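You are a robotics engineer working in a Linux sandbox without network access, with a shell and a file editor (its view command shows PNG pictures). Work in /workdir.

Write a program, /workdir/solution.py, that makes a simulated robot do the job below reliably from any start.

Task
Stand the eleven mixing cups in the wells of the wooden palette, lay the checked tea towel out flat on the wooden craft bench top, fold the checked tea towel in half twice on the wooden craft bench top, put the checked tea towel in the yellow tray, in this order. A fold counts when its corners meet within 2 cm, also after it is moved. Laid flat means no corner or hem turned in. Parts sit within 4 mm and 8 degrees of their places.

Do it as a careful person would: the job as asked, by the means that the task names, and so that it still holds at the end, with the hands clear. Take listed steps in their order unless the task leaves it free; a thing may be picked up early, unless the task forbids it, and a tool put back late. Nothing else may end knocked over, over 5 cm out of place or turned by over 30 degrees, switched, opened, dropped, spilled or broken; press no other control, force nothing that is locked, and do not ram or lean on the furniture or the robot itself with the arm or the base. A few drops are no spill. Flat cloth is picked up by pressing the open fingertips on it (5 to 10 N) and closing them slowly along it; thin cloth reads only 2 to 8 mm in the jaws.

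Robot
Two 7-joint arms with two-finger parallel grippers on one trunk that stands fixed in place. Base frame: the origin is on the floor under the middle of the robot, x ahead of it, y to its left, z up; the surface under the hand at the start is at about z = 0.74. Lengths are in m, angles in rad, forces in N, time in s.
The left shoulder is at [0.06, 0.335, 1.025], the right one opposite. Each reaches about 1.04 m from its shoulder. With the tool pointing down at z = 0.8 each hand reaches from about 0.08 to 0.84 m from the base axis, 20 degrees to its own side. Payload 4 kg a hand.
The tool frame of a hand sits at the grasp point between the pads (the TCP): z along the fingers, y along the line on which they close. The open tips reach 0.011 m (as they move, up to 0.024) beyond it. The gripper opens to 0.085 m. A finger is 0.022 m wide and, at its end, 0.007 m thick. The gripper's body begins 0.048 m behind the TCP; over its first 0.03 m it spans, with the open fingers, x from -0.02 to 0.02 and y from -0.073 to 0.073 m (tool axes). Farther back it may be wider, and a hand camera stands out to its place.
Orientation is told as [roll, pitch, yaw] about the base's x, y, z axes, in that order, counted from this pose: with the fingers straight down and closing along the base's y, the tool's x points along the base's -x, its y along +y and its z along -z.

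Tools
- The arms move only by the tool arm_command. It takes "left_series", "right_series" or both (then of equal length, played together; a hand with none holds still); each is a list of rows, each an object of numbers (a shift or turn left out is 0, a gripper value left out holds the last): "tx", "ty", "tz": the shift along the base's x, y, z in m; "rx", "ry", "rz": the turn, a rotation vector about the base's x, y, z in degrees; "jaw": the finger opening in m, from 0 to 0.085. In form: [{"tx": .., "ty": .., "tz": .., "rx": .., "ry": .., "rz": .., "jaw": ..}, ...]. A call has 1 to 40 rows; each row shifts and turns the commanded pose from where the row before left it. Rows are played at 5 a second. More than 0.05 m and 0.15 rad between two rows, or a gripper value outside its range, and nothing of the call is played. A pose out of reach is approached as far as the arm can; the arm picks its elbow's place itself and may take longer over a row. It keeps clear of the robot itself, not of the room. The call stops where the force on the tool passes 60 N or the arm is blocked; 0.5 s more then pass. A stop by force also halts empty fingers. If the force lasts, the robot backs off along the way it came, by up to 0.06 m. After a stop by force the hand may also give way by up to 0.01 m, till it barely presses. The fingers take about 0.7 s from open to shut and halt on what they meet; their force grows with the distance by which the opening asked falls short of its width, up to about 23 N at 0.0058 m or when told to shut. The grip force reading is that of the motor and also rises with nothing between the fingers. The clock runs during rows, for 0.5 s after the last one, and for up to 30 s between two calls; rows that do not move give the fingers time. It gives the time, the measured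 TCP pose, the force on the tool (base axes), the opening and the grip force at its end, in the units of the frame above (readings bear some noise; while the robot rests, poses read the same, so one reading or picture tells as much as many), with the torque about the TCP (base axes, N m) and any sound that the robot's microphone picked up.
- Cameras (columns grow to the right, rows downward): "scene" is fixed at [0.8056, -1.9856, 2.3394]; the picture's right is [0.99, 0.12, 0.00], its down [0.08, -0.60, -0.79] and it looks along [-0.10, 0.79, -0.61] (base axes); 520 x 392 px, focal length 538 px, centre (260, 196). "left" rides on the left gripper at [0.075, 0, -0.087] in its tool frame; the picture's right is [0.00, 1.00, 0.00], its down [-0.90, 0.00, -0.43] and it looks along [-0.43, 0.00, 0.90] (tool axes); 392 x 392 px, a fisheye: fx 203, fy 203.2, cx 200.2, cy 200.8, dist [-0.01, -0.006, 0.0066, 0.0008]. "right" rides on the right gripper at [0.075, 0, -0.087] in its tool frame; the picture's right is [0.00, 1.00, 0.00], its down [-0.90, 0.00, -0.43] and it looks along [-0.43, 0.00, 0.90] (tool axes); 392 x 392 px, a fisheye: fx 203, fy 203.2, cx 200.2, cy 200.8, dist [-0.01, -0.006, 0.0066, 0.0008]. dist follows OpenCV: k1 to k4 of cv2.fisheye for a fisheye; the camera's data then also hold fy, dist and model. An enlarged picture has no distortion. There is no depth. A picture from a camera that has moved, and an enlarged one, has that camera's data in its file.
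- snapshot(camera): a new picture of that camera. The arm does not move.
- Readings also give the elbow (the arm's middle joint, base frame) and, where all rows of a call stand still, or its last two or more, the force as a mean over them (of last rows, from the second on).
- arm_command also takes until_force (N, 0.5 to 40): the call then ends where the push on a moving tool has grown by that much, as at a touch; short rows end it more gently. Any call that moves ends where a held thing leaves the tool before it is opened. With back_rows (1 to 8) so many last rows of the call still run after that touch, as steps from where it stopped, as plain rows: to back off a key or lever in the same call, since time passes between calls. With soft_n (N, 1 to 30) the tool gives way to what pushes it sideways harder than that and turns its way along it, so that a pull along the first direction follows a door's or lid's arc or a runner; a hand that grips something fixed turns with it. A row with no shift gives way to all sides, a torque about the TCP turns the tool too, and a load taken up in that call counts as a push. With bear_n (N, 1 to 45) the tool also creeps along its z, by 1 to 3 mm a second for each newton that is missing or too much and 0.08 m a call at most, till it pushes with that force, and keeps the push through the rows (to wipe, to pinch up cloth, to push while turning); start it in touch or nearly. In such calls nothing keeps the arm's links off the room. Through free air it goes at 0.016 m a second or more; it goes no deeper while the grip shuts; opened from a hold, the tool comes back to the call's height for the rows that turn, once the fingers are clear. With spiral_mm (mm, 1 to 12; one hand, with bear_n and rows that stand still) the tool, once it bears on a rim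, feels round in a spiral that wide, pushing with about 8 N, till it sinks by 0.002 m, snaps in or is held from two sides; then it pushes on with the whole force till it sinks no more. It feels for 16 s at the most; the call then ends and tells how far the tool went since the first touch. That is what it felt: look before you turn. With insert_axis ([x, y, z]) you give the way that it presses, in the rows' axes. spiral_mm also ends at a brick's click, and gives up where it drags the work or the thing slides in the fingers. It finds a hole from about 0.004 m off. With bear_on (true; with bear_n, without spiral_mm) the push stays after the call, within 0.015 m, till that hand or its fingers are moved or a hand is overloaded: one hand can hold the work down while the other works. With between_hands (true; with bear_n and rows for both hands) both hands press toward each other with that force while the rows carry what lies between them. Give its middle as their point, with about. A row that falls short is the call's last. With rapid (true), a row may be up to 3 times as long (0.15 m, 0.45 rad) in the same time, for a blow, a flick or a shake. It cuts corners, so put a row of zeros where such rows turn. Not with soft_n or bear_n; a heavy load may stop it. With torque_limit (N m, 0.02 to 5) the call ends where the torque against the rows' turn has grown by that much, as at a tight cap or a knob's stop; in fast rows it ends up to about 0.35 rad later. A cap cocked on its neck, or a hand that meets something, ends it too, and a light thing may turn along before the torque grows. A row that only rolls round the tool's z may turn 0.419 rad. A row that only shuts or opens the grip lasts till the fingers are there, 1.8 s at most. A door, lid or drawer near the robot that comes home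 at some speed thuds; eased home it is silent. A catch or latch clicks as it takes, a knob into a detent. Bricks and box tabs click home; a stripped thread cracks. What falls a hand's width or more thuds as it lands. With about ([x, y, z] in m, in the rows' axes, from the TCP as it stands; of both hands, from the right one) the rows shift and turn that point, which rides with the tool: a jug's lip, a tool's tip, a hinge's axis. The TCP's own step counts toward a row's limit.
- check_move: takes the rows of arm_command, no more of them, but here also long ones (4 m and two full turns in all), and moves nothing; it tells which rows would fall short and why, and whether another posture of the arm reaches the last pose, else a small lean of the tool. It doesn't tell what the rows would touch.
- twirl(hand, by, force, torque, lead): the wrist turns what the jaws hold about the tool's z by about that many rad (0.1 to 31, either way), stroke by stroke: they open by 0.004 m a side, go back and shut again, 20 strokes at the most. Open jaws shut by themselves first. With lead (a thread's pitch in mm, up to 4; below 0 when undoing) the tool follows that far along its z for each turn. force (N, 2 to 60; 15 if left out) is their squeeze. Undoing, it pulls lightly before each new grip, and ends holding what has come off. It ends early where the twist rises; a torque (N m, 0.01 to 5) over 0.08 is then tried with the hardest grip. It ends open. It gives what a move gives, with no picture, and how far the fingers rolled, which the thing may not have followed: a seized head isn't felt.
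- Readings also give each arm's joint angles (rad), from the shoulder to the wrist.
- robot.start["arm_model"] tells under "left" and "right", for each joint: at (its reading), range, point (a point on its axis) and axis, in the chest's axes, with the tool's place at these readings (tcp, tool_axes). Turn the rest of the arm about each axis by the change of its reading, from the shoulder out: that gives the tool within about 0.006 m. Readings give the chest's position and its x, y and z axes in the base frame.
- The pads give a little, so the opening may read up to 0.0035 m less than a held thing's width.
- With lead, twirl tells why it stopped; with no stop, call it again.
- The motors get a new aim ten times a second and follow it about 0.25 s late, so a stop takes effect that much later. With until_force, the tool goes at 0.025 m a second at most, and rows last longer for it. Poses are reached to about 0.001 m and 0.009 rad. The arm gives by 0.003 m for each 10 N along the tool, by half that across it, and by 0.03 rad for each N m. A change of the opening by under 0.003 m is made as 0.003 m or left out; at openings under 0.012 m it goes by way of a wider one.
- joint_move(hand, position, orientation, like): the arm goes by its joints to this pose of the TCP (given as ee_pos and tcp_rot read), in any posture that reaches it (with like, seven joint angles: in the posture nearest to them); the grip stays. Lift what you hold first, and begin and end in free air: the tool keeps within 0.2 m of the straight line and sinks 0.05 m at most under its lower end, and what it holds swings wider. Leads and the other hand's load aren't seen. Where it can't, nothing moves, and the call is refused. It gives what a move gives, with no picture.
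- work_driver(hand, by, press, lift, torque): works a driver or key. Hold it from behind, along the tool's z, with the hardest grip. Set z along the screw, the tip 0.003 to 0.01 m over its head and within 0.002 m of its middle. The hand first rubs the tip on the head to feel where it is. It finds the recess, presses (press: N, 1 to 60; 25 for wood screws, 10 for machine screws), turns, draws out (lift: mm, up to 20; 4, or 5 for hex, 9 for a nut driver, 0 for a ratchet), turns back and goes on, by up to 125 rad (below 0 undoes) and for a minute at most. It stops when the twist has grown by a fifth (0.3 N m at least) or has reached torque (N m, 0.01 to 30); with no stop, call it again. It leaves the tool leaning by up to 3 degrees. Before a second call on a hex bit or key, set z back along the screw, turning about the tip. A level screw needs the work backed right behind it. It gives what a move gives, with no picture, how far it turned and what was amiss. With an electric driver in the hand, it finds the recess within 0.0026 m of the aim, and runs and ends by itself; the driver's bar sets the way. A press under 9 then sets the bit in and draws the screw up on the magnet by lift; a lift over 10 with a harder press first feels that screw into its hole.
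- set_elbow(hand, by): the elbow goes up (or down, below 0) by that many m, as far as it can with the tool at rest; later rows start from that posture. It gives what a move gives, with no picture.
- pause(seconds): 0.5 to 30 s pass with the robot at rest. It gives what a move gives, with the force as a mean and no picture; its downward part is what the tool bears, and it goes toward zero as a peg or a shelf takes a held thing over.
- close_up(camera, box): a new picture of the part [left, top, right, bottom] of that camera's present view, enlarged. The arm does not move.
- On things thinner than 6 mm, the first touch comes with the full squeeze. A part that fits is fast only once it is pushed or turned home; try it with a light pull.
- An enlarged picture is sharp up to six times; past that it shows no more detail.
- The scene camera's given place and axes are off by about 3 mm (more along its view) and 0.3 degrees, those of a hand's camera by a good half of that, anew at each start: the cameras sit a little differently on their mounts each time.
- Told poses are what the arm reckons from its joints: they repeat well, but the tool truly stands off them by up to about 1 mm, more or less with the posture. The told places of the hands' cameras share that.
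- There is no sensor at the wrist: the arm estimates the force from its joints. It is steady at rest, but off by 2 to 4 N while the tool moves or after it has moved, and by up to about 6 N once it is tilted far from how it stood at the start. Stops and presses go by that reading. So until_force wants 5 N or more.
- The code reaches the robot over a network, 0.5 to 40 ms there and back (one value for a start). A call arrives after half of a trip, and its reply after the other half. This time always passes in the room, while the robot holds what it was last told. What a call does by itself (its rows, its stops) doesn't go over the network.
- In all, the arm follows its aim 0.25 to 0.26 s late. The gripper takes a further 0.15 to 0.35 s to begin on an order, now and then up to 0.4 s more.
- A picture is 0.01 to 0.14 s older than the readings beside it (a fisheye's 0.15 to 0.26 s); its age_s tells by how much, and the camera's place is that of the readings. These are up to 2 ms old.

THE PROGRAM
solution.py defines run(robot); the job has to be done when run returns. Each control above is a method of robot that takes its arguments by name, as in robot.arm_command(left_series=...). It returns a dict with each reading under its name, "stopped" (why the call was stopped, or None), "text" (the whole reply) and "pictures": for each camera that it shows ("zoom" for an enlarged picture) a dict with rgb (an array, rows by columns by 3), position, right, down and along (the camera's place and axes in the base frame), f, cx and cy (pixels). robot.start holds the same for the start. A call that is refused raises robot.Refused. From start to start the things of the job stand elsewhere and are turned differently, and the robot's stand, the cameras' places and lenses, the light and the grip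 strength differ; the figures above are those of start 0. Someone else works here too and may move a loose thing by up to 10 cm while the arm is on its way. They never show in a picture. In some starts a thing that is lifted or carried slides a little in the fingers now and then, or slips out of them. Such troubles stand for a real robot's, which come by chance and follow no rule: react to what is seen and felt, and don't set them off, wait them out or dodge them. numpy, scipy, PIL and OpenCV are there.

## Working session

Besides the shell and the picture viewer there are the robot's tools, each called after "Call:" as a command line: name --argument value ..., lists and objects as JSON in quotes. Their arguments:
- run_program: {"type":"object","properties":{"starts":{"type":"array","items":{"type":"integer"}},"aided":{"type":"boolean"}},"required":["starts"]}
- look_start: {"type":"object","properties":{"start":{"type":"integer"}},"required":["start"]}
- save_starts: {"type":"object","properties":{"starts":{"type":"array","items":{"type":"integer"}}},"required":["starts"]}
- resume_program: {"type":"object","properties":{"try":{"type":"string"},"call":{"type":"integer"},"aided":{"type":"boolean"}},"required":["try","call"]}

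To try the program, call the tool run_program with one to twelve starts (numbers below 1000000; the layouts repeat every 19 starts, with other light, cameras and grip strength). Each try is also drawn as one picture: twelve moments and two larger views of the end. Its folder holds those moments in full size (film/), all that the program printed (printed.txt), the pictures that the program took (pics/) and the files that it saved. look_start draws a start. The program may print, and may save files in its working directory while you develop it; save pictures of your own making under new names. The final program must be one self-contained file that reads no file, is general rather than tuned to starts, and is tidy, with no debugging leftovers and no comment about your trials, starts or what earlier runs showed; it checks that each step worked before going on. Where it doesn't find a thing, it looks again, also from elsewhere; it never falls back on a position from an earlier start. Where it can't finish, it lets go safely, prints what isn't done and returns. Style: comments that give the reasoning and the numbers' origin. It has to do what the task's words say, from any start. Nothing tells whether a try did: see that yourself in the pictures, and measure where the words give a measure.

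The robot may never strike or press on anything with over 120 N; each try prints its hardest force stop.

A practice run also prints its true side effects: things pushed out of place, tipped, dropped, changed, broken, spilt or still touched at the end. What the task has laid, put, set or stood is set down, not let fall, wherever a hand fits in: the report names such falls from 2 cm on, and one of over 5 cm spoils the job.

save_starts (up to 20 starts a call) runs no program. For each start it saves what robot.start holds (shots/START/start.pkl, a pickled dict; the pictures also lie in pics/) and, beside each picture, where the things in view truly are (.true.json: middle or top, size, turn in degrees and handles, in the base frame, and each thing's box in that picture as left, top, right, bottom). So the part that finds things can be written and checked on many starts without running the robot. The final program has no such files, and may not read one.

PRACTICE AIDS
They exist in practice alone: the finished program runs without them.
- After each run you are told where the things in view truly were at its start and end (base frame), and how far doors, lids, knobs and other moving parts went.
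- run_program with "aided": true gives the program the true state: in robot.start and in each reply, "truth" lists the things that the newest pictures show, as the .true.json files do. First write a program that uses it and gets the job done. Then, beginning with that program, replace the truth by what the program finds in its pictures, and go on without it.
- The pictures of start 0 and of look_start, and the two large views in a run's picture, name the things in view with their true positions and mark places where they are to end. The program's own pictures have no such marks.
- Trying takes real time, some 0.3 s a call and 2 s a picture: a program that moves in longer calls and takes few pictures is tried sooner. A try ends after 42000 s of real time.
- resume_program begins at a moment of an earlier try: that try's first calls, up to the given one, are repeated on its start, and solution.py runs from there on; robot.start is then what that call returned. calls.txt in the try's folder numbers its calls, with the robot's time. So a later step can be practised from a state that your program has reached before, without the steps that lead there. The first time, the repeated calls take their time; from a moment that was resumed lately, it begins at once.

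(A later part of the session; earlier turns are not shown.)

```bash
cd /workdir && cat src/p7*.py src/p8*.py
```

```text
# ----------------------------------------------------------------------------------------
# Handling the towel
# ----------------------------------------------------------------------------------------

PINCH_FORCE = 9       # the upper end of the 5 to 10 N that flat cloth wants
PLEAT_OPENING = 0.04  # a narrower pinch raises too little cloth, a wider one bunches it
CORNER_INSET = 0.017  # half a finger's width, and 6 mm to spare
LEAST_SPAN = 0.21     # at 0.185 m the two cameras touch
SHUT_TIP = (0.0, 0.0, tip_length(0.0))


@dataclass
class Lane:
    """The free strip of bench between the board and the tray."""
    edge_x: float
    right_y: float
    left_y: float

    @property
    def middle(self):
        return np.array([self.place(TOWEL_LENGTH)[0], (self.right_y + self.left_y) / 2])

    def place(self, depth):
        """Where the flat towel's centre belongs if it measures `depth` along x: clear of the
        bench's edge and the robot, within reach of upright hands, and next to the board."""
        spare = (TOWEL_LENGTH - depth) / 4
        return np.array([max(self.edge_x + 0.025, 0.36) + spare + depth / 2,
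                         self.right_y + 0.04 + TOWEL_LENGTH / 2])

    def track(self, span):
        """The y nearest to the robot's middle at which hands this far apart have room."""
        half = min(span / 2 + 0.045, (self.left_y - self.right_y) / 2)
        return np.clip(0.0, self.right_y + half, self.left_y - half)


@dataclass
class Grip:
    """Where a hand pinches up a pleat."""
    hand: str
    point: np.ndarray
    along: np.ndarray   # the pleat's direction; the cloth hangs straight if it faces the other hand
    inward: np.ndarray  # from the hem into the cloth; zero where there is no hem to go by
    opening: float
    flap: float = 0.0   # the cloth between the hem and the inner finger
    heading: float = None
    lean: int = 0
    step: float = 0.0  # how much higher the inner finger stands than the outer one

    @classmethod
    def on_hem(cls, hand, hem_point, along, cloth_point, opening, flap):
        """One finger behind the other as seen from the hem."""
        inward = np.sign(cross(along, cloth_point - hem_point)) * direction(bearing(along) + 90)
        return cls(hand, hem_point + (flap - opening / 2) * inward, along, inward, opening, flap)

    @classmethod
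    def on_tip(cls, hand, corner):
        """Crosswise, where the tip is wide enough for both fingers. This crumples it, but
        takes hold of any number of layers."""
        return cls(hand, corner.point + 0.04 * corner.inward, corner.inward, np.zeros(2), 0.055)

    @classmethod
    def on_corner(cls, hand, corner):
        if not corner.real:
            return cls.on_tip(hand, corner)
        along, across = corner.hems
        return cls.on_hem(hand, corner.point + CORNER_INSET * along, along, corner.point + across, PLEAT_OPENING, DEV['flap'])

    def fingers(self):
        """Where the two open tips come down."""
        out = (self.opening + FINGER_THICKNESS) / 2 * direction(bearing(self.along) + 90)
        return self.point + [out, -out]

    def headings(self):
        """The heading for pinching, and the one that turns the pleat to the other hand. The
        camera goes on the inner side unless the wrist's range of 175 degrees forbids it."""
        if self.heading is not None:
            return self.heading, self.heading
        for flip in (0, 180):
            facing = (flip - 90) * SIDE[self.hand]
            heading = wrap(bearing(self.along) + flip, facing)
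            if abs(heading - azimuth(self.hand, self.point)) < 155:
                break
        return heading, facing

    def pose(self, height):
        """With the open tips this high over the bench. Both tips must press alike, so the hand
        may lean only about the line on which they close."""
        if self.step:
            return tool_pose(at_height(self.point, BENCH_Z + height + self.step / 2), self.headings()[0],
                             np.degrees(self.step / (self.opening + FINGER_THICKNESS)), bearing(self.inward),
                             (0, 0, tip_length(self.opening)))
        for lean in sorted(range(-30, 35, 5), key=lambda lean: abs(lean - self.lean)):
            z = BENCH_Z + height + FINGER_WIDTH / 2 * abs(np.sin(np.radians(lean)))
            pose = tool_pose(at_height(self.point, z), self.headings()[0], lean,
                             offset=(0, 0, tip_length(self.opening)))
            if in_reach(self.hand, pose):
                return pose
        raise Trouble(f"the {self.hand} hand cannot pinch at {np.round(self.point, 2)}")


class ClothHands:
    """What the hands can do with the towel."""

    def __init__(self, eyes, lane):
        self.eyes, self.arms, self.lane = eyes, eyes.arms, lane
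        self.held = {}

    def rest(self, hand):
        self.arms.move({hand: resting_pose(hand, -90 * SIDE[hand])}, rapid=True)

    def look(self, hand="left", spot=None, height=0.43):
        """A sharp top view of the whole towel."""
        lane = self.lane
        spot = lane.middle if spot is None else spot
        for _ in range(2):
            poses = {hand: viewing_pose(hand, spot, height, -90 * SIDE[hand])}
            if not self.held:
                poses[OTHER[hand]] = resting_pose(OTHER[hand], 90 * SIDE[hand])
            self.arms.move(poses, jaw=JAW_MAX, rapid=True)
            pictures = [self.eyes.snapshot(hand)]
            view = TowelView(pictures, (lane.edge_x - 0.02, spot[1] - 0.4), (1.0, spot[1] + 0.4),
                             lane.edge_x)
            low, high = view.edge.min(axis=0) - 0.025, view.edge.max(axis=0) + 0.025
            if self.held or not view.cut_off.any():
                break
            spot = (low + high + view.edge[view.cut_off].mean(axis=0)) / 3
        pictures += self.eyes.tiles(hand, low, high, CLOTH_Z)
        view = TowelView(pictures, low, high, lane.edge_x)
        dev_towel(view, pictures, lane)  # DEV
        return view

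    def can_pinch(self, grips):
        try:
            paths = {grip.hand: [grip.pose(0.09), grip.pose(0.0)] for grip in grips}
        except Trouble:
            return False
        if len(grips) == 2 and clearance({hand: path[-1] for hand, path in paths.items()}) < 0.015:
            return False
        x, y = np.vstack([grip.fingers() for grip in grips]).T
        lane = self.lane
        on_bench = x.min() > lane.edge_x + 0.008 and lane.right_y + 0.01 < y.min() <= y.max() < lane.left_y - 0.01
        return on_bench and self.arms.can_move(paths)

    def approach(self, grips):
        self.arms.move({grip.hand: grip.pose(0.09) for grip in grips}, rapid=True,
                       jaw={grip.hand: grip.opening for grip in grips})
        self.arms.move({grip.hand: [grip.pose(0.025), grip.pose(0.012), grip.pose(0.005)]
                        for grip in grips})

    def slide(self, grips, *shifts):
        """Press the open tips on the cloth and slide it: it clings to them better than to the
        bench. Each of the shifts holds one vector for each grip, counted from its start."""
        self.approach(grips)
        hands = [grip.hand for grip in grips]
        self.arms.set_jaws(hands, *[grips[0].opening] * 3, bear_n=6)
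        self.arms.move({hand: [shifted(self.arms.aim[hand], *shift) for shift in path]
                        for hand, *path in zip(hands, *shifts)}, step=0.015, bear_n=6)
        log('slid', [self.arms.force(h) for h in hands])  # DEV
        self.arms.shift(hands, z=0.08)

    def pinch(self, grips):
        """Press the open tips on the cloth and shut them slowly. The hand moves inward as
        they shut, so that the inner finger stands still and pins the towel where it lies."""
        arms = self.arms
        self.approach(grips)
        steps = round(max(grip.opening for grip in grips) / 0.005)
        series = {}
        for grip in grips:
            x, y = map(float, grip.inward * grip.opening / 2 / steps)
            # A row without any shift would wait a second for the fingers.
            closing = [{"jaw": width, "tx": x, "ty": y, "tz": -0.0001}
                       for width in np.linspace(grip.opening, 0, steps + 1)[1:].tolist()]
            series[f"{grip.hand}_series"] = [{"jaw": grip.opening}] * 6 + closing + [{"jaw": 0}] * 3
        arms.call("arm_command", **series, bear_n=PINCH_FORCE)
        for grip in grips:
            arms.resync(grip.hand)
            self.held[grip.hand] = grip
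        log('pinched', [(g.hand, g.point, arms.opening(g.hand), arms.force(g.hand), arms.aim[g.hand][2]) for g in grips])  # DEV
        self.check_hold(0.0013)
        arms.shift([grip.hand for grip in grips], z=0.02, step=0.011)
        log('  lifted', [arms.opening(g.hand) for g in grips])  # DEV
        self.check_hold(0.0013)

    def check_hold(self, least=0.0005):
        """A full pleat keeps the jaws 1.5 mm or more apart; empty, they read 0."""
        for hand in self.held:
            if self.arms.opening(hand) < least:
                raise Slipped(f"the {hand} hand holds no cloth")

    def let_go(self, hands):
        hands = list(hands)
        self.arms.set_jaws(hands, 0.06)
        for hand in hands:
            self.held.pop(hand, None)
        self.arms.shift(hands, z=0.08, step=0.025)

    def holding_pose(self, hand, xy, height):
        return reaching_pose(hand, at_height(xy, BENCH_Z + height),
                             self.held[hand].headings()[1], SHUT_TIP)

    def side_by_side(self, span, *stations):
        """Paths of both hands, a span apart, through stations given as (x, height)."""
        y = self.lane.track(span)
        return {hand: [self.holding_pose(hand, (x, y + SIDE[hand] * span / 2), height)
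                       for x, height in stations] for hand in HANDS}

    def tip(self, hand):
        pose = self.arms.pose(hand)
        return pose[:3] + tool_axes(pose) @ SHUT_TIP

    def span(self):
        return np.linalg.norm(self.tip("left") - self.tip("right"))

    def trail(self, hand):
        """Let the towel hang from one hand, so that a corner is lowest, and draw it across the
        lane on a shallow slope: friction rolls that corner out flat. Returns the way drawn."""
        side, y = SIDE[hand], self.lane.middle[1]
        start = np.array([0.74, y - 0.13 * side])
        end = np.array([max(self.lane.edge_x + 0.03, 0.33), y + 0.22 * side])
        clear = TOWEL_DIAGONAL + 0.03
        self.arms.move({hand: [self.holding_pose(hand, self.lane.middle, 0.3),
                               self.holding_pose(hand, start, clear)]})
        log_towel('hang')  # DEV
        self.arms.move({hand: [self.holding_pose(hand, start, clear - 0.06),
                               self.holding_pose(hand, (start + end) / 2, 0.31),
                               self.holding_pose(hand, end, 0.18)]}, step=0.035)
        self.check_hold()
        return start, end

    def hang(self, way, span):
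        """Lift the towel clear with both hands, at the place from which it will be laid. The
        hands swing into line about their middle, so that they keep their distance."""
        middle = self.lane.middle[0]
        top = (middle - 0.24 if way > 0 else middle + 0.27, TOWEL_LENGTH)
        paths = self.side_by_side(span, (middle, 0.25), top)
        halfway = {hand: (self.arms.aim[hand] + paths[hand][0]) / 2 for hand in HANDS}
        apart = (halfway["left"] - halfway["right"])[:3]
        for hand in HANDS:
            paths[hand].insert(0, shifted(halfway[hand], *SIDE[hand] * (span * unit(apart) - apart) / 2))
        self.arms.move(paths)
        self.check_hold()

    def stretch(self, way):
        """Hang the towel and draw it taut; returns a span at which it is just slack again."""
        self.hang(way, max(self.span() - 0.015, LEAST_SPAN))
        more = (TOWEL_DIAGONAL - self.span()) / 2
        self.arms.move({hand: self.holding_pose(hand, self.tip(hand)[:2] + [0, SIDE[hand] * more], TOWEL_LENGTH)
                        for hand in HANDS}, step=0.005, until_force=6)
        log('  stretched', self.span(), self.arms.force('left'), self.arms.force('right')); log_towel()  # DEV
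        self.check_hold()
        return max(self.span() - 0.012, LEAST_SPAN)

    def lay(self, way, span, depth, end):
        """Lay down the towel, which hangs `depth` low, while the hands move to x = `end`: away
        from the robot (way 1) or towards it (way -1)."""
        start = self.tip("left")[0]
        var = dev_choice('lay')  # DEV
        last = [(end - way * 0.03, 0.025), (end, 0.009)] if var == 0 else [(end + way * 0.02, 0.028), (end + way * 0.01, 0.012), (end - way * 0.008, 0.004)]
        self.arms.move(self.side_by_side(span, (start, depth - 0.02), *last), step=0.03)
        log_towel('laid')  # DEV
        self.check_hold()
        self.let_go(HANDS)
# ----------------------------------------------------------------------------------------
# Spreading and folding
# ----------------------------------------------------------------------------------------

SMOOTHING = 0.07  # rolls out a hem that is tucked under by half of that


def flat_corners(view, slack=0.01):
    """The four corners (near right, far right, far left, near left) if the towel lies flat:
    all of it shows, each corner has its pattern and each hem its full length. Else None."""
    if view.area(view.cloth) < 0.975 * TOWEL_LENGTH * TOWEL_WIDTH:
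        return None
    corners = [min(view.corners, key=lambda corner: np.linalg.norm(corner.point - point))
               for point in Rectangle.around(view.edge).corners]
    points = np.array(sorted((corner.point for corner in corners),
                             key=lambda point: bearing(point - view.centre)))
    sides = np.sort(np.linalg.norm(np.roll(points, -1, axis=0) - points, axis=1))
    short = np.max(np.repeat([TOWEL_WIDTH, TOWEL_LENGTH], 2) - sides)
    log('sides', sides, [corner.misfit for corner in corners])  # DEV
    return points if short < slack and max(corner.misfit for corner in corners) < 0.25 else None


def first_in_reach(hands, options):
    """The first set of grips that the hands can take."""
    return next(filter(hands.can_pinch, options), None)


def hem_grips(hem):
    """The ways to take a hem's ends with the arms uncrossed. For a hem that runs away from the
    robot, the arm on its side of the lane has the most room at the near end."""
    chord, middle = hem.ends[0].point - hem.ends[1].point, hem.ends[0].point + hem.ends[1].point
    order = 1 if chord[1] - 0.3 * np.sign(middle[1]) * chord[0] > 0 else -1
    for left, right in (hem.ends[::order], hem.ends[::-order]):
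        grips = [Grip.on_corner("left", left), Grip.on_corner("right", right)]
        apart = grips[0].point - grips[1].point
        if apart[1] > -0.3 * hem.length and np.linalg.norm(apart) > LEAST_SPAN - 0.005:
            yield grips


def lay_by_hem(hands, grips):
    """Hung by one hem, the towel falls open, and it is then drawn on to the side on which it
    lay. All of it comes to lie flat but for the hem in the hands."""
    left, right = grips
    way = 1 if cross(left.point - right.point, left.inward + right.inward) > 0 else -1
    span = max(np.linalg.norm(left.point - right.point) - 0.004, LEAST_SPAN)
    log('== by hem', round(span,3), way, [(g.opening, g.flap) for g in grips])  # DEV
    hands.pinch(grips)
    if left.flap and right.flap:
        hands.hang(way, span)
    else:  # a crumpled end may hide any length of hem
        span = hands.stretch(way)
    depth = TOWEL_WIDTH if span > TOWEL_WIDTH - 0.02 else TOWEL_LENGTH
    beyond = depth / 2 + SMOOTHING - max(left.flap, right.flap)
    hands.lay(way, span, depth, hands.lane.place(depth)[0] + way * beyond)


def smooth(hands, view):
    """Slide a nearly flat towel by the hem that lies best, so that the opposite one trails and
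    rolls out; unlike a pinch, this leaves no crease. Returns whether it could be done."""
    if view.area(view.cloth) < 0.62 * TOWEL_LENGTH * TOWEL_WIDTH:
        return False
    flat = flat_corners(view) is not None
    for hem in view.hems:
        if not hem.flat or abs(hem.ends[0].hems[0][1]) < 0.9:
            continue
        breadth, depth = (TOWEL_LENGTH, TOWEL_WIDTH)[::1 if hem.length > 6.2 * CHECK else -1]
        along, across = hem.ends[0].hems
        square = np.array([[0, np.sign(along[1])], [np.sign(across[0]), 0]])
        goal = hands.lane.place(depth) - np.array([breadth, depth]) / 2 @ square
        if hem.length < breadth - 0.01:  # it must be laid again, which is easiest where it is
            goal[1] = hem.ends[0].point[1]
        pull = (hem.ends[0].point - goal) @ square[1]
        if flat and pull < 0:
            continue
        if not flat:
            goal -= max(SMOOTHING - 0.01 - pull, 0) * square[1]
        grips = first_in_reach(hands, hem_grips(hem))
        if grips and goal[0] > hands.lane.edge_x:
            log('== smooth', round(hem.length/CHECK,1), goal - hem.ends[0].point)  # DEV
            points = np.array([grip.point for grip in grips])
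            along = unit(hem.ends[1].point - hem.ends[0].point)
            on_cloth = (points - hem.ends[0].point) @ np.transpose([along, unit(across - across @ along * along)])
            shifts = goal + on_cloth @ square - points
            hands.slide(grips, shifts / 2 - 0.025 * square[0], shifts)
            return True
    return False


def take_tip(hands, options):
    grips = first_in_reach(hands, ([Grip.on_tip(hand, tip)] for hand, tip in options))
    if not grips:
        raise Trouble("no tip of the towel is within reach")
    if not hands.held:
        hands.rest(OTHER[grips[0].hand])
    hands.pinch(grips)


def take_heap(hands, view, skip):
    """By the tip that most likely is a corner, or after a failure by the next best."""
    def jut(corner):
        return np.linalg.norm(corner.point - view.centre) - 0.15 * corner.misfit

    log('== unravel')  # DEV
    options = [(hand, corner) for corner in sorted(view.corners, key=jut, reverse=True)
               for hand in (HANDS if corner.point[1] > view.centre[1] else HANDS[::-1])]
    take_tip(hands, options[2 * skip:] + options)


def unravel(hands):
    """Make the towel in one hand show a hem. Its lowest point is a corner, and stretched
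    between the hand and that corner it drops two more corners, with their hems."""
    (first,) = hands.held
    start, end = hands.trail(first)
    trailing = hands.look(OTHER[first], start + 0.35 * (end - start), 0.33).corners
    trailing.sort(key=lambda corner: corner.point @ unit(end - start) - 0.05 * corner.real)
    take_tip(hands, [(OTHER[first], corner) for corner in trailing[:2]])
    hands.lay(1, hands.stretch(1), TOWEL_WIDTH, hands.lane.middle[0] + 0.13)


def recover(hands, keep):
    """After a failed step, free the hands; with `keep`, one that has a good hold keeps it."""
    for hand in sorted(hands.held, key=hands.arms.opening):
        if hands.arms.opening(hand) < 0.0013 or len(hands.held) == 2:
            hands.let_go([hand])
    for hand in list(hands.held):
        hanging = hands.tip(hand)[2] > BENCH_Z + 0.05
        if hanging:
            hands.rest(OTHER[hand])
        if hanging and not keep:  # stretched out, it offers a corner at its trailing end
            middle = hands.lane.middle
            hands.arms.move({hand: [hands.holding_pose(hand, middle - [0.15, 0], 0.4),
                                    hands.holding_pose(hand, middle + [0.18, 0], 0.03)]})
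        if not (hanging and keep):
            hands.let_go([hand])


def spread(hands):
    """Get the towel flat and into its place, and return its corners."""
    misses = slides = 0
    for _ in range(40):
        try:
            recover(hands, keep=misses == 1)
            if not hands.held:
                view = hands.look()
                corners = flat_corners(view)
                if corners is not None:
                    place = hands.lane.place(np.linalg.norm(corners[1] - corners[0]))
                    if np.linalg.norm(corners.mean(axis=0) - place) < 0.025 or slides > 2:
                        return corners
                else: dev_budget()  # DEV
                DEV['flap'] = dev_choice('flap')  # DEV
                slides += 1
                if (slides == 1 or corners is not None) and smooth(hands, view):
                    continue
                slides = 0
                grips = first_in_reach(hands, (grips for hem in view.hems[misses:]
                                               for grips in hem_grips(hem)))
                if grips:
                    lay_by_hem(hands, grips)
                else:
                    take_heap(hands, view, misses)
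            if hands.held:
                misses += 1
                unravel(hands)
            misses = 0
        except Trouble as trouble:
            log('TROUBLE', trouble)  # DEV
            misses += 1
    raise Trouble("the towel does not lie flat")


def carry_path(hands, stations, turn=0.0):
    """Paths that take the middle between the holding hands through stations given as
    (point, height above the bench, part of the turn)."""
    tips = {hand: hands.tip(hand)[:2] for hand in hands.held}
    middle = np.mean(list(tips.values()), axis=0)
    paths = {hand: [] for hand in tips}
    for point, height, part in stations:
        for hand, grip in hands.held.items():
            out = tips[hand] - middle
            xy = point + np.linalg.norm(out) * direction(bearing(out) + part * turn)
            heading = grip.heading + part * turn
            if grip.lean:
                paths[hand].append(tool_pose(at_height(xy, BENCH_Z + height), heading, grip.lean, offset=SHUT_TIP))
            else:
                paths[hand].append(reaching_pose(hand, at_height(xy, BENCH_Z + height), heading, SHUT_TIP))
    return paths


def fold(hands, grips, half, end, way):
    """Lift the towel by its centre line, so that its halves hang against each other, and lay
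    them down together. No hem is touched, and the pinched pleat becomes the fold."""
    hands.pinch(grips)
    start = np.mean([grip.point for grip in grips], axis=0)
    drag = dev_choice('drag')  # DEV
    back = end - (half + drag) * way
    hands.arms.move(carry_path(hands, [(start, half + 0.01, 0), (back, half + 0.01, 0)]), step=0.02)
    log_towel('hanging'); log('  tips', [hands.tip(h) for h in hands.held], [hands.arms.opening(h) for h in hands.held])  # DEV
    scene_shot(hands.arms, at_height(back, BENCH_Z + half / 2), 0.18); hand_shot(hands.arms, grips[0].hand, 'held', (70, 60, 330, 320))  # DEV
    hands.check_hold()
    hands.arms.move(carry_path(hands, [(back, half + 0.01 - grips[0].opening / 2, 0), (end - 0.02 * way, 0.025, 0), (end, 0.012, 0)]), step=0.02)
    log_towel('before release')  # DEV
    hands.check_hold()
    if dev_choice('sweep'):
        hands.arms.set_jaws(list(hands.held), 0.03)
        hands.arms.shift(list(hands.held), *0.04 * way, step=0.02)
    hands.let_go(hands.held)


def fold_lengthwise(hands, corners):
    near_right, far_right, far_left, near_left = corners
    left, right = (near_left + far_left) / 2, (near_right + far_right) / 2
    along, half = unit(left - right), np.linalg.norm(far_left - near_left) / 2
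    log('== fold 1'); w = dev_choice('w1'); inset = dev_choice('inset1')  # DEV
    grips = [Grip("left", left - inset * along, -along, np.zeros(2), w, heading=bearing(-along)),
             Grip("right", right + inset * along, along, np.zeros(2), w, heading=bearing(along))]
    way = direction(bearing(along) - 90)
    fold(hands, grips, half, (left + right) / 2 + 0.05 * way, way)


def fold_crosswise(hands, view):
    strip = Rectangle.around(view.edge)
    log('== fold 2', strip); w = dev_choice('w2')  # DEV
    way = direction(wrap(strip.angle, 90, 180))
    across, half = direction(bearing(way) - 90), strip.size[0] / 2
    hands.rest("left")
    grips = [Grip("right", strip.centre - dev_choice('off2') * across, across, np.zeros(2), w, heading=bearing(across), lean=dev_choice('lean2'))]
    fold(hands, grips, half, strip.centre + dev_choice('drag') * way, way)


def put_in_tray(hands, view, tray):
    """Hang the folded towel by its last fold, so that its layers hang alike, and lay it along
    the tray with its open end trailing."""
    packet = Rectangle.around(view.edge)
    log('== carry', packet); size = dev_choice('size3')  # DEV
    side = np.argmax(np.abs(packet.axes[:, 1]))
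    along, length = packet.axes[side] * np.sign(packet.axes[side, 1]), packet.size[side]
    grip = Grip.on_hem("left", packet.centre + along * length / 2,
                       direction(bearing(along) - 90), packet.centre, *size)
    grip.heading, grip.step = bearing(along) - 90, dev_choice('step3')
    hands.pinch([grip])
    hanging = length - grip.flap
    start, way = hands.tip("left")[:2], tray.axes[side]
    tail = tray.centre - way * length / 2
    clear, floor = TRAY_RIM_Z - BENCH_Z + length + 0.015, TRAY_FLOOR_Z - BENCH_Z
    turn = bearing(way) - bearing(along)
    hands.arms.move(carry_path(hands, [(start - 0.5 * hanging * along, clear, 0), (tail, clear, 1)], turn), step=0.025)
    scene_shot(hands.arms, hands.tip('left') - [0, 0, 0.08], 0.18); log_towel('hanging'); log('  tip', hands.tip('left'), hands.arms.opening('left'))  # DEV
    hands.check_hold()
    hands.arms.move(carry_path(hands, [(tail - 0.005 * way, floor + hanging + 0.015, 1),
                                       (tail + (hanging - 0.01) * way, floor + 0.03, 1),
                                       (tail + (hanging + 0.005) * way, floor + 0.014, 1)], turn), step=0.02)
    hands.check_hold()
    log_towel('laid')  # DEV
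    hands.let_go(["left"])
```

```bash
cd /workdir && cat src/p3*.py src/p4*.py src/p5*.py
```

```text
# ----------------------------------------------------------------------------------------
# The bench, the green board and the tray. Their sizes are measured, their places are not
# known beforehand.
# ----------------------------------------------------------------------------------------

BOARD_SIZE, BOARD_Z = (0.35, 0.27), BENCH_Z + 0.011
TRAY_SIZE, TRAY_FLOOR_Z, TRAY_RIM_Z = (0.27, 0.22), BENCH_Z + 0.004, BENCH_Z + 0.024


@dataclass
class Rectangle:
    centre: np.ndarray
    angle: float  # of the long side
    size: tuple

    @classmethod
    def around(cls, points):
        centre, size, angle = cv2.minAreaRect(np.asarray(points, np.float32) * 1000)
        if size[0] < size[1]:
            size, angle = size[::-1], angle + 90
        return cls(np.array(centre) / 1000, wrap(angle, period=180), tuple(np.array(size) / 1000))

    @property
    def axes(self):
        return np.array([direction(self.angle), direction(self.angle + 90)])

    @property
    def corners(self):
        signs = np.array([[-1, -1], [1, -1], [1, 1], [-1, 1]])
        return self.centre + (signs * self.size / 2) @ self.axes

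    def outside(self, xy):
        """How far points lie beyond the sides; negative inside."""
        local = (np.asarray(xy)[..., :2] - self.centre) @ self.axes.T
        return np.max(np.abs(local) - np.array(self.size) / 2, axis=-1)


def green_mask(view):
    """The board has a redness of -0.3, everything else on the bench one above -0.05."""
    return opened(view.seen & (view.redness < -0.12) & (view.yellowness > 0.03), 1)


def board_mask(view):
    return largest_part(closed(green_mask(view), 0.02 / view.cell))


def tray_mask(view):
    """The tray's yellowness is above 0.7, that of the woods below 0.55."""
    return largest_part(opened(view.seen & (view.yellowness > 0.62) & (view.redness < 0.4), 2))


def find_rectangle(eyes, hand, name, mask_of, size, z, near=None):
    """Find a coloured rectangle of known size: look, move over what shows of it and look
    again until it shows whole. Where nothing shows, the hand searches its side of the bench."""
    side = SIDE[hand]
    search = [(0.48, 0.33 * side), (0.48, 0.05 * side), (0.62, 0.33 * side), (0.40, 0.45 * side)]
    spot = search.pop(0) if near is None else near
    for _ in range(8):
        eyes.arms.move({hand: viewing_pose(hand, spot, 0.43)}, jaw=JAW_MAX, rapid=True)
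        view = TopView([eyes.snapshot(hand)], np.subtract(spot, (0.3, 0.45)),
                       np.add(spot, (0.3, 0.45)), z, 0.0015)
        mask = mask_of(view)
        if view.area(mask) > 0.1 * size[0] * size[1]:
            found = Rectangle.around(view.outline(mask))
            log(name, found)  # DEV
            whole = np.abs(np.subtract(found.size, size)).max() < 0.02
            if whole and np.linalg.norm(found.centre - spot) < 0.06:
                return Rectangle(found.centre, found.angle, size), view
            if np.linalg.norm(found.centre - spot) > 0.01:
                spot = found.centre
                continue
        if not search:
            break
        spot = search.pop(0)
    raise Trouble(f"the {name} was not found")


def find_board(eyes, near=None):
    return find_rectangle(eyes, "right", "green board", board_mask, BOARD_SIZE, BOARD_Z, near)


def find_tray(eyes, near=None):
    return find_rectangle(eyes, "left", "yellow tray", tray_mask, TRAY_SIZE, TRAY_RIM_Z, near)


def wood_extent(view):
    """The least x and the greatest y of the bench top in a view; the floor and the walls
    beyond its edges are grey, with a yellowness 0.2 below the wood's."""
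    warm = view.seen & (view.yellowness > 0.15) & (view.redness > 0.05)
    wood = warm & (view.yellowness > np.percentile(view.yellowness[warm], 30) - 0.09)
    xy = view.xy[opened(wood, 0.006 / view.cell)]
    xy = view.eye[:2] + (xy - view.eye[:2]) * (view.eye[2] - BENCH_Z) / (view.eye[2] - view.z)
    return np.percentile(xy[:, 0], 0.5), np.percentile(xy[:, 1], 99.8)


def slide_tray(eyes, tray, goal):
    """Take the tray by the middle of its right-hand wall, slide its centre to `goal` and
    return where it is then seen."""
    arms = eyes.arms
    for _ in range(3):
        if np.linalg.norm(tray.centre - goal) < 0.012:
            return tray
        heading = wrap(tray.angle, period=90)
        half = tray.size[1 if abs(heading - tray.angle) < 45 else 0] / 2
        wall = tray.centre - (half - 0.002) * direction(heading + 90)  # the wall is 3 mm thick
        grip = tool_pose(at_height(wall, TRAY_FLOOR_Z + 0.006), heading,
                         offset=(0, 0, tip_length(0)))
        arms.move({"left": shifted(grip, z=0.07)}, jaw=0.03, rapid=True)
        # The tray may have been moved meanwhile: yellow must begin right at the wall.
        view = TopView([eyes.snapshot("left")], wall - 0.08, wall + 0.08, TRAY_RIM_Z, 0.002)
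        wrong = view.seen & (tray_mask(view) != (tray.outside(view.xy) < 0))
        if view.area(wrong) < 0.1 * view.area(view.seen):
            arms.move({"left": shifted(grip, z=0.02)})
            if arms.move({"left": grip}, until_force=8):
                arms.set_jaws(["left"], 0, 0, 0)
                if 0.001 < arms.opening("left") < 0.006:
                    arms.shift(["left"], *(goal - tray.centre), step=0.02)
                arms.set_jaws(["left"], 0.025)
        arms.shift(["left"], z=0.07)
        tray, _ = find_tray(eyes, goal)
    raise Trouble("the tray did not slide to where it should")
# ----------------------------------------------------------------------------------------
# Seeing the palette and the cups. All sizes were measured in top views.
# ----------------------------------------------------------------------------------------

PALETTE_SIZE, PALETTE_Z = (0.21, 0.148), BOARD_Z + 0.014
WELL_RADIUS, WELL_FLOOR_Z = 0.017, PALETTE_Z - 0.008
# Three staggered rows, along the palette's long and short side.
WELLS = np.array([(0.052 * (i - (count - 1) / 2), 0.048 * row)
                  for row, count in ((-1, 4), (0, 3), (1, 4)) for i in range(count)])
CUP_HEIGHT, RIM_RADIUS, BASE_RADIUS = 0.026, 0.017, 0.0155
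CIRCLE = direction(np.arange(0, 360, 7.5)).T


@dataclass
class Cup:
    centre: np.ndarray
    tilt: float = 0.0     # 0 standing, 90 lying, 180 upside down
    towards: float = 0.0  # the bearing of its mouth

    @property
    def axis(self):
        up, level = direction(self.tilt)
        return at_height(level * direction(self.towards), up)

    @property
    def height_above_support(self):
        """Of its centre."""
        up, level = np.abs(direction(self.tilt))
        return CUP_HEIGHT / 2 * up + BASE_RADIUS * level


def well_centres(palette):
    return palette.centre + WELLS @ palette.axes


def fit_wells(view, guess):
    """The palette's pose from the edges of its shaded wells, and how enlarged they look."""
    shade = cv2.GaussianBlur(view.brightness, (0, 0), 0.0006 / view.cell)

    def contrast(fit, gap):
        centres = fit[:2] + fit[3] * WELLS @ Rectangle(fit[:2], fit[2], PALETTE_SIZE).axes
        inner, outer = (view.sample(shade, centres[:, None] + (fit[3] * WELL_RADIUS + d) * CIRCLE)
                        for d in (-gap, gap))
        return np.tanh((outer - inner) / 0.15).mean()

    fit = np.array([*guess.centre, guess.angle, 1.0])
    for gap in (0.005, 0.001):
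        fit = climb(lambda fit, gap=gap: contrast(fit, gap), fit, [gap, gap, 400 * gap, 5 * gap])
    log('wells', fit, contrast(fit, 0.001))  # DEV
    if contrast(fit, 0.001) < 0.4:
        raise Trouble("the palette's wells were not found")
    return Rectangle(fit[:2], fit[2], PALETTE_SIZE), fit[3]


def palette_on(board, view):
    """Roughly: the largest patch of wood on the green board."""
    wood = (board.outside(view.xy) < -0.006) & (view.redness > 0.15) & (view.yellowness > 0.25)
    patch = largest_part(closed(opened(wood, 0.003 / view.cell), 0.02 / view.cell))
    if view.area(patch) < 0.5 * np.prod(PALETTE_SIZE):
        raise Trouble("the palette was not found")
    return Rectangle.around(view.outline(patch))


def calibrate(eyes, guess):
    """Find how the right camera sits on its mount, which may be off by more than a cup's
    1.5 mm of play in its well. Seen from opposite headings the palette is displaced by that
    error in opposite ways, and it looks too large if the camera is lower than told."""
    seen = []
    for heading in (90, -90):
        eyes.arms.move({"right": viewing_pose("right", guess.centre, 0.22, heading)}, rapid=True)
        low, high = guess.centre - 0.11, guess.centre + 0.11
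        pictures = [eyes.snapshot("right"), *eyes.tiles("right", low, high, PALETTE_Z)]
        dump('calib', pictures=pictures, guess=(guess.centre, guess.angle))  # DEV
        view = TopView(pictures, low, high, PALETTE_Z, 0.0005)
        seen.append(fit_wells(view, guess))
    (first, second), scales = zip(*seen)
    too_high = (view.eye[2] - PALETTE_Z) * (1 - 1 / np.mean(scales))
    error = at_height((second.centre - first.centre) / 2, too_high)
    eyes.mount_error["right"] += error @ tool_axes(eyes.arms.pose("right"))
    log('mount error', eyes.mount_error["right"])  # DEV
    return Rectangle((first.centre + second.centre) / 2, (first.angle + second.angle) / 2,
                     PALETTE_SIZE)
# ----------------------------------------------------------------------------------------
# Standing the cups in the wells, with the right hand
# ----------------------------------------------------------------------------------------

CUP_OPENING = 0.048    # 7 mm to spare on either side of the rim
CUP_RELEASE = 0.041    # no wider, for the neighbouring rims are only 18 mm away
# The pads close about a point 5 mm from the cup's centre towards its mouth, and the tips
# reach 7 mm past it. That keeps them 3 mm or more off the palette and the board.
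GRIP_ON_AXIS = 0.005
GRIP_IN_TOOL = (0.0, 0.0, tip_length(2 * RIM_RADIUS) - 0.007)
LEAN_RANGE = -30, 60   # beyond these the camera or the gripper's body would touch the board


@dataclass
class CupGrip:
    cup: Cup
    heading: float
    lean: float
    righted: float = 0.0  # by how much its tilt is to be lessened

    @property
    def pose(self):
        return tool_pose(self.cup.centre + GRIP_ON_AXIS * self.cup.axis, self.heading, self.lean,
                         offset=GRIP_IN_TOOL)

    @property
    def mouth_sign(self):
        """1 if the mouth points to the camera's side of the hand, else -1."""
        return 1 if abs(wrap(self.cup.towards - self.heading)) < 90 else -1

    def moved(self, xy, support_z, heading):
        """The same hold with the cup righted and resting somewhere else."""
        cup = Cup(None, self.cup.tilt - self.righted, self.cup.towards + heading - self.heading)
        cup.centre = at_height(xy, support_z + cup.height_above_support)
        return CupGrip(cup, heading, self.lean + self.mouth_sign * self.righted)


def plan_grip(cup, others, palette):
    """The best way to take a cup. One that does not stand is taken across its axis, so that
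    leaning the hand rights it; the last 25 degrees it tips upright by itself."""
    standing = cup.tilt == 0
    middle = azimuth("right", cup.centre)
    headings = range(-90, 91, 15) if standing else wrap(cup.towards + np.array([0, 180]), middle)
    options = []
    for heading, lean in itertools.product(headings, range(LEAN_RANGE[0], 35, 5)):
        grip = CupGrip(cup, heading, lean)
        if abs(heading - middle) > 160 or not in_reach("right", grip.pose):
            continue
        swing = LEAN_RANGE[1] - lean if grip.mouth_sign > 0 else lean - LEAN_RANGE[0]
        # If it cannot be righted in one go, it is laid on its side on the board.
        grip.righted = min(swing, cup.tilt if cup.tilt - swing < 25 else max(cup.tilt - 90, 0))
        # The backs of the open fingers, which are up to 11 mm thick at the height of a rim.
        backs = np.array([(x, y) for x in (-0.011, 0, 0.011) for y in (-0.035, 0.035)])
        backs = cup.centre[:2] + backs @ [direction(heading), direction(heading + 90)]
        gaps = [np.linalg.norm(backs - other.centre[:2], axis=1).min() - RIM_RADIUS
                for other in others]
        if palette.outside(cup.centre) > 0:
            gaps.append(palette.outside(backs).min())
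        crowding = max(0.0, 0.006 - min(gaps, default=1.0))
        cost = (cup.tilt - grip.righted + lean ** 2 / 40 + 0.02 * abs(heading) + 4000 * crowding)
        options.append((cost, grip))
    if not options:
        raise Trouble("a cup is out of reach")
    return min(options, key=lambda option: option[0])[1]


def distance_to_way(points, start, end):
    along = unit(end - start)
    offsets = np.reshape(points, (-1, 2)) - start
    passed = np.clip(offsets @ along, 0, np.linalg.norm(end - start))
    return np.linalg.norm(offsets - np.outer(passed, along), axis=1)


class CupHand:
    def __init__(self, eyes, board, palette):
        self.eyes, self.arms, self.board, self.palette = eyes, eyes.arms, board, palette
        self.cups = []  # all that are known and not in the hand

    def check_hold(self):
        if not 0.027 < self.arms.opening("right") < 0.037:
            raise Slipped("the hand holds no cup")

    def take(self, cup):
        """Look from just above the grip until the cup is seen where the hand aims; take it."""
        self.cups = [other for other in self.cups if other is not cup]
        grip = plan_grip(cup, self.cups, self.palette)
        for _ in range(4):
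            aimed = grip.pose
            self.arms.move({"right": shifted(aimed, z=0.055)}, jaw=0.06, rapid=True)
            cup = look_at_cup(self.eyes, cup, self.board, self.palette)
            grip = plan_grip(cup, self.cups, self.palette)
            if np.all(np.abs(grip.pose - aimed) < [0.006, 0.006, 0.006, 16, 6, 6]):
                break
        log('take', grip)  # DEV
        self.arms.move({"right": shifted(grip.pose, z=0.035)}, jaw=CUP_OPENING)
        if not self.arms.move({"right": grip.pose}, until_force=8):
            raise Trouble("a finger met something on its way down to a cup")
        self.arms.set_jaws(["right"], 0.036, 0.024)
        log('  holds', self.arms.opening('right'))  # DEV
        self.check_hold()
        return grip

    def carry(self, grip, goal):
        """Bring the held cup to just above its goal, as low as the things on the way allow, so
        that it has not far to fall if it slips."""
        near = distance_to_way([cup.centre[:2] for cup in self.cups],
                               grip.cup.centre[:2], goal.cup.centre[:2]) < 0.048
        tops = [cup.centre[2] + cup.height_above_support
                for cup in itertools.compress(self.cups, near)]
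        height = max([PALETTE_Z, *tops]) + CUP_HEIGHT / 2 + (0.016 if grip.cup.tilt else 0.008)
        height = max(height, grip.cup.centre[2] + 0.014)
        up, over = (shifted(hold.pose, z=height - hold.cup.centre[2]) for hold in (grip, goal))
        self.arms.move({"right": up}, step=0.02)
        dev_inhand(self.eyes)  # DEV
        self.arms.move({"right": over}, step=0.03)
        dev_inhand(self.eyes)  # DEV
        self.check_hold()

    def let_go(self):
        self.arms.set_jaws(["right"], CUP_RELEASE)
        self.arms.shift(["right"], z=0.05, step=0.02)

    def stand_in_well(self, grip, well):
        goal = grip.moved(well, WELL_FLOOR_Z, 0.0)
        self.carry(grip, goal)
        self.arms.move({"right": goal.pose}, step=0.004, until_force=6)
        log('  inserted', self.arms.pose('right') - goal.pose, self.arms.force('right'))  # DEV
        if self.arms.pose("right")[2] > goal.pose[2] + 0.004:  # it bears on the well's edge
            self.arms.set_jaws(["right"], 0.024, 0.024, bear_n=6, spiral_mm=5)
            log('  spiral', self.arms.readings['text'][-300:], self.arms.pose('right') - goal.pose)  # DEV
        self.let_go()
        self.cups.append(goal.cup)

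    def set_on_board(self, grip):
        """At the spot with the most room around it."""
        steps = np.linspace(-0.5, 0.5, 25)
        spots = np.array(list(itertools.product(steps, steps))) * BOARD_SIZE
        spots = self.board.centre + spots @ self.board.axes
        room = [-self.board.outside(spots), self.palette.outside(spots)]
        room += [np.linalg.norm(spots - cup.centre[:2], axis=1) - RIM_RADIUS for cup in self.cups]
        goal = grip.moved(spots[np.argmax(np.min(room, axis=0))], BOARD_Z, -90.0)
        self.carry(grip, goal)
        self.arms.move({"right": goal.pose}, step=0.004, until_force=6)
        log('  set down', goal, self.arms.pose('right') - goal.pose, self.arms.force('right'))  # DEV
        scene_shot(self.arms, goal.cup.centre, 0.2)  # DEV
        self.let_go()
        self.cups.append(goal.cup if goal.cup.tilt > 45 else Cup(goal.cup.centre))
```

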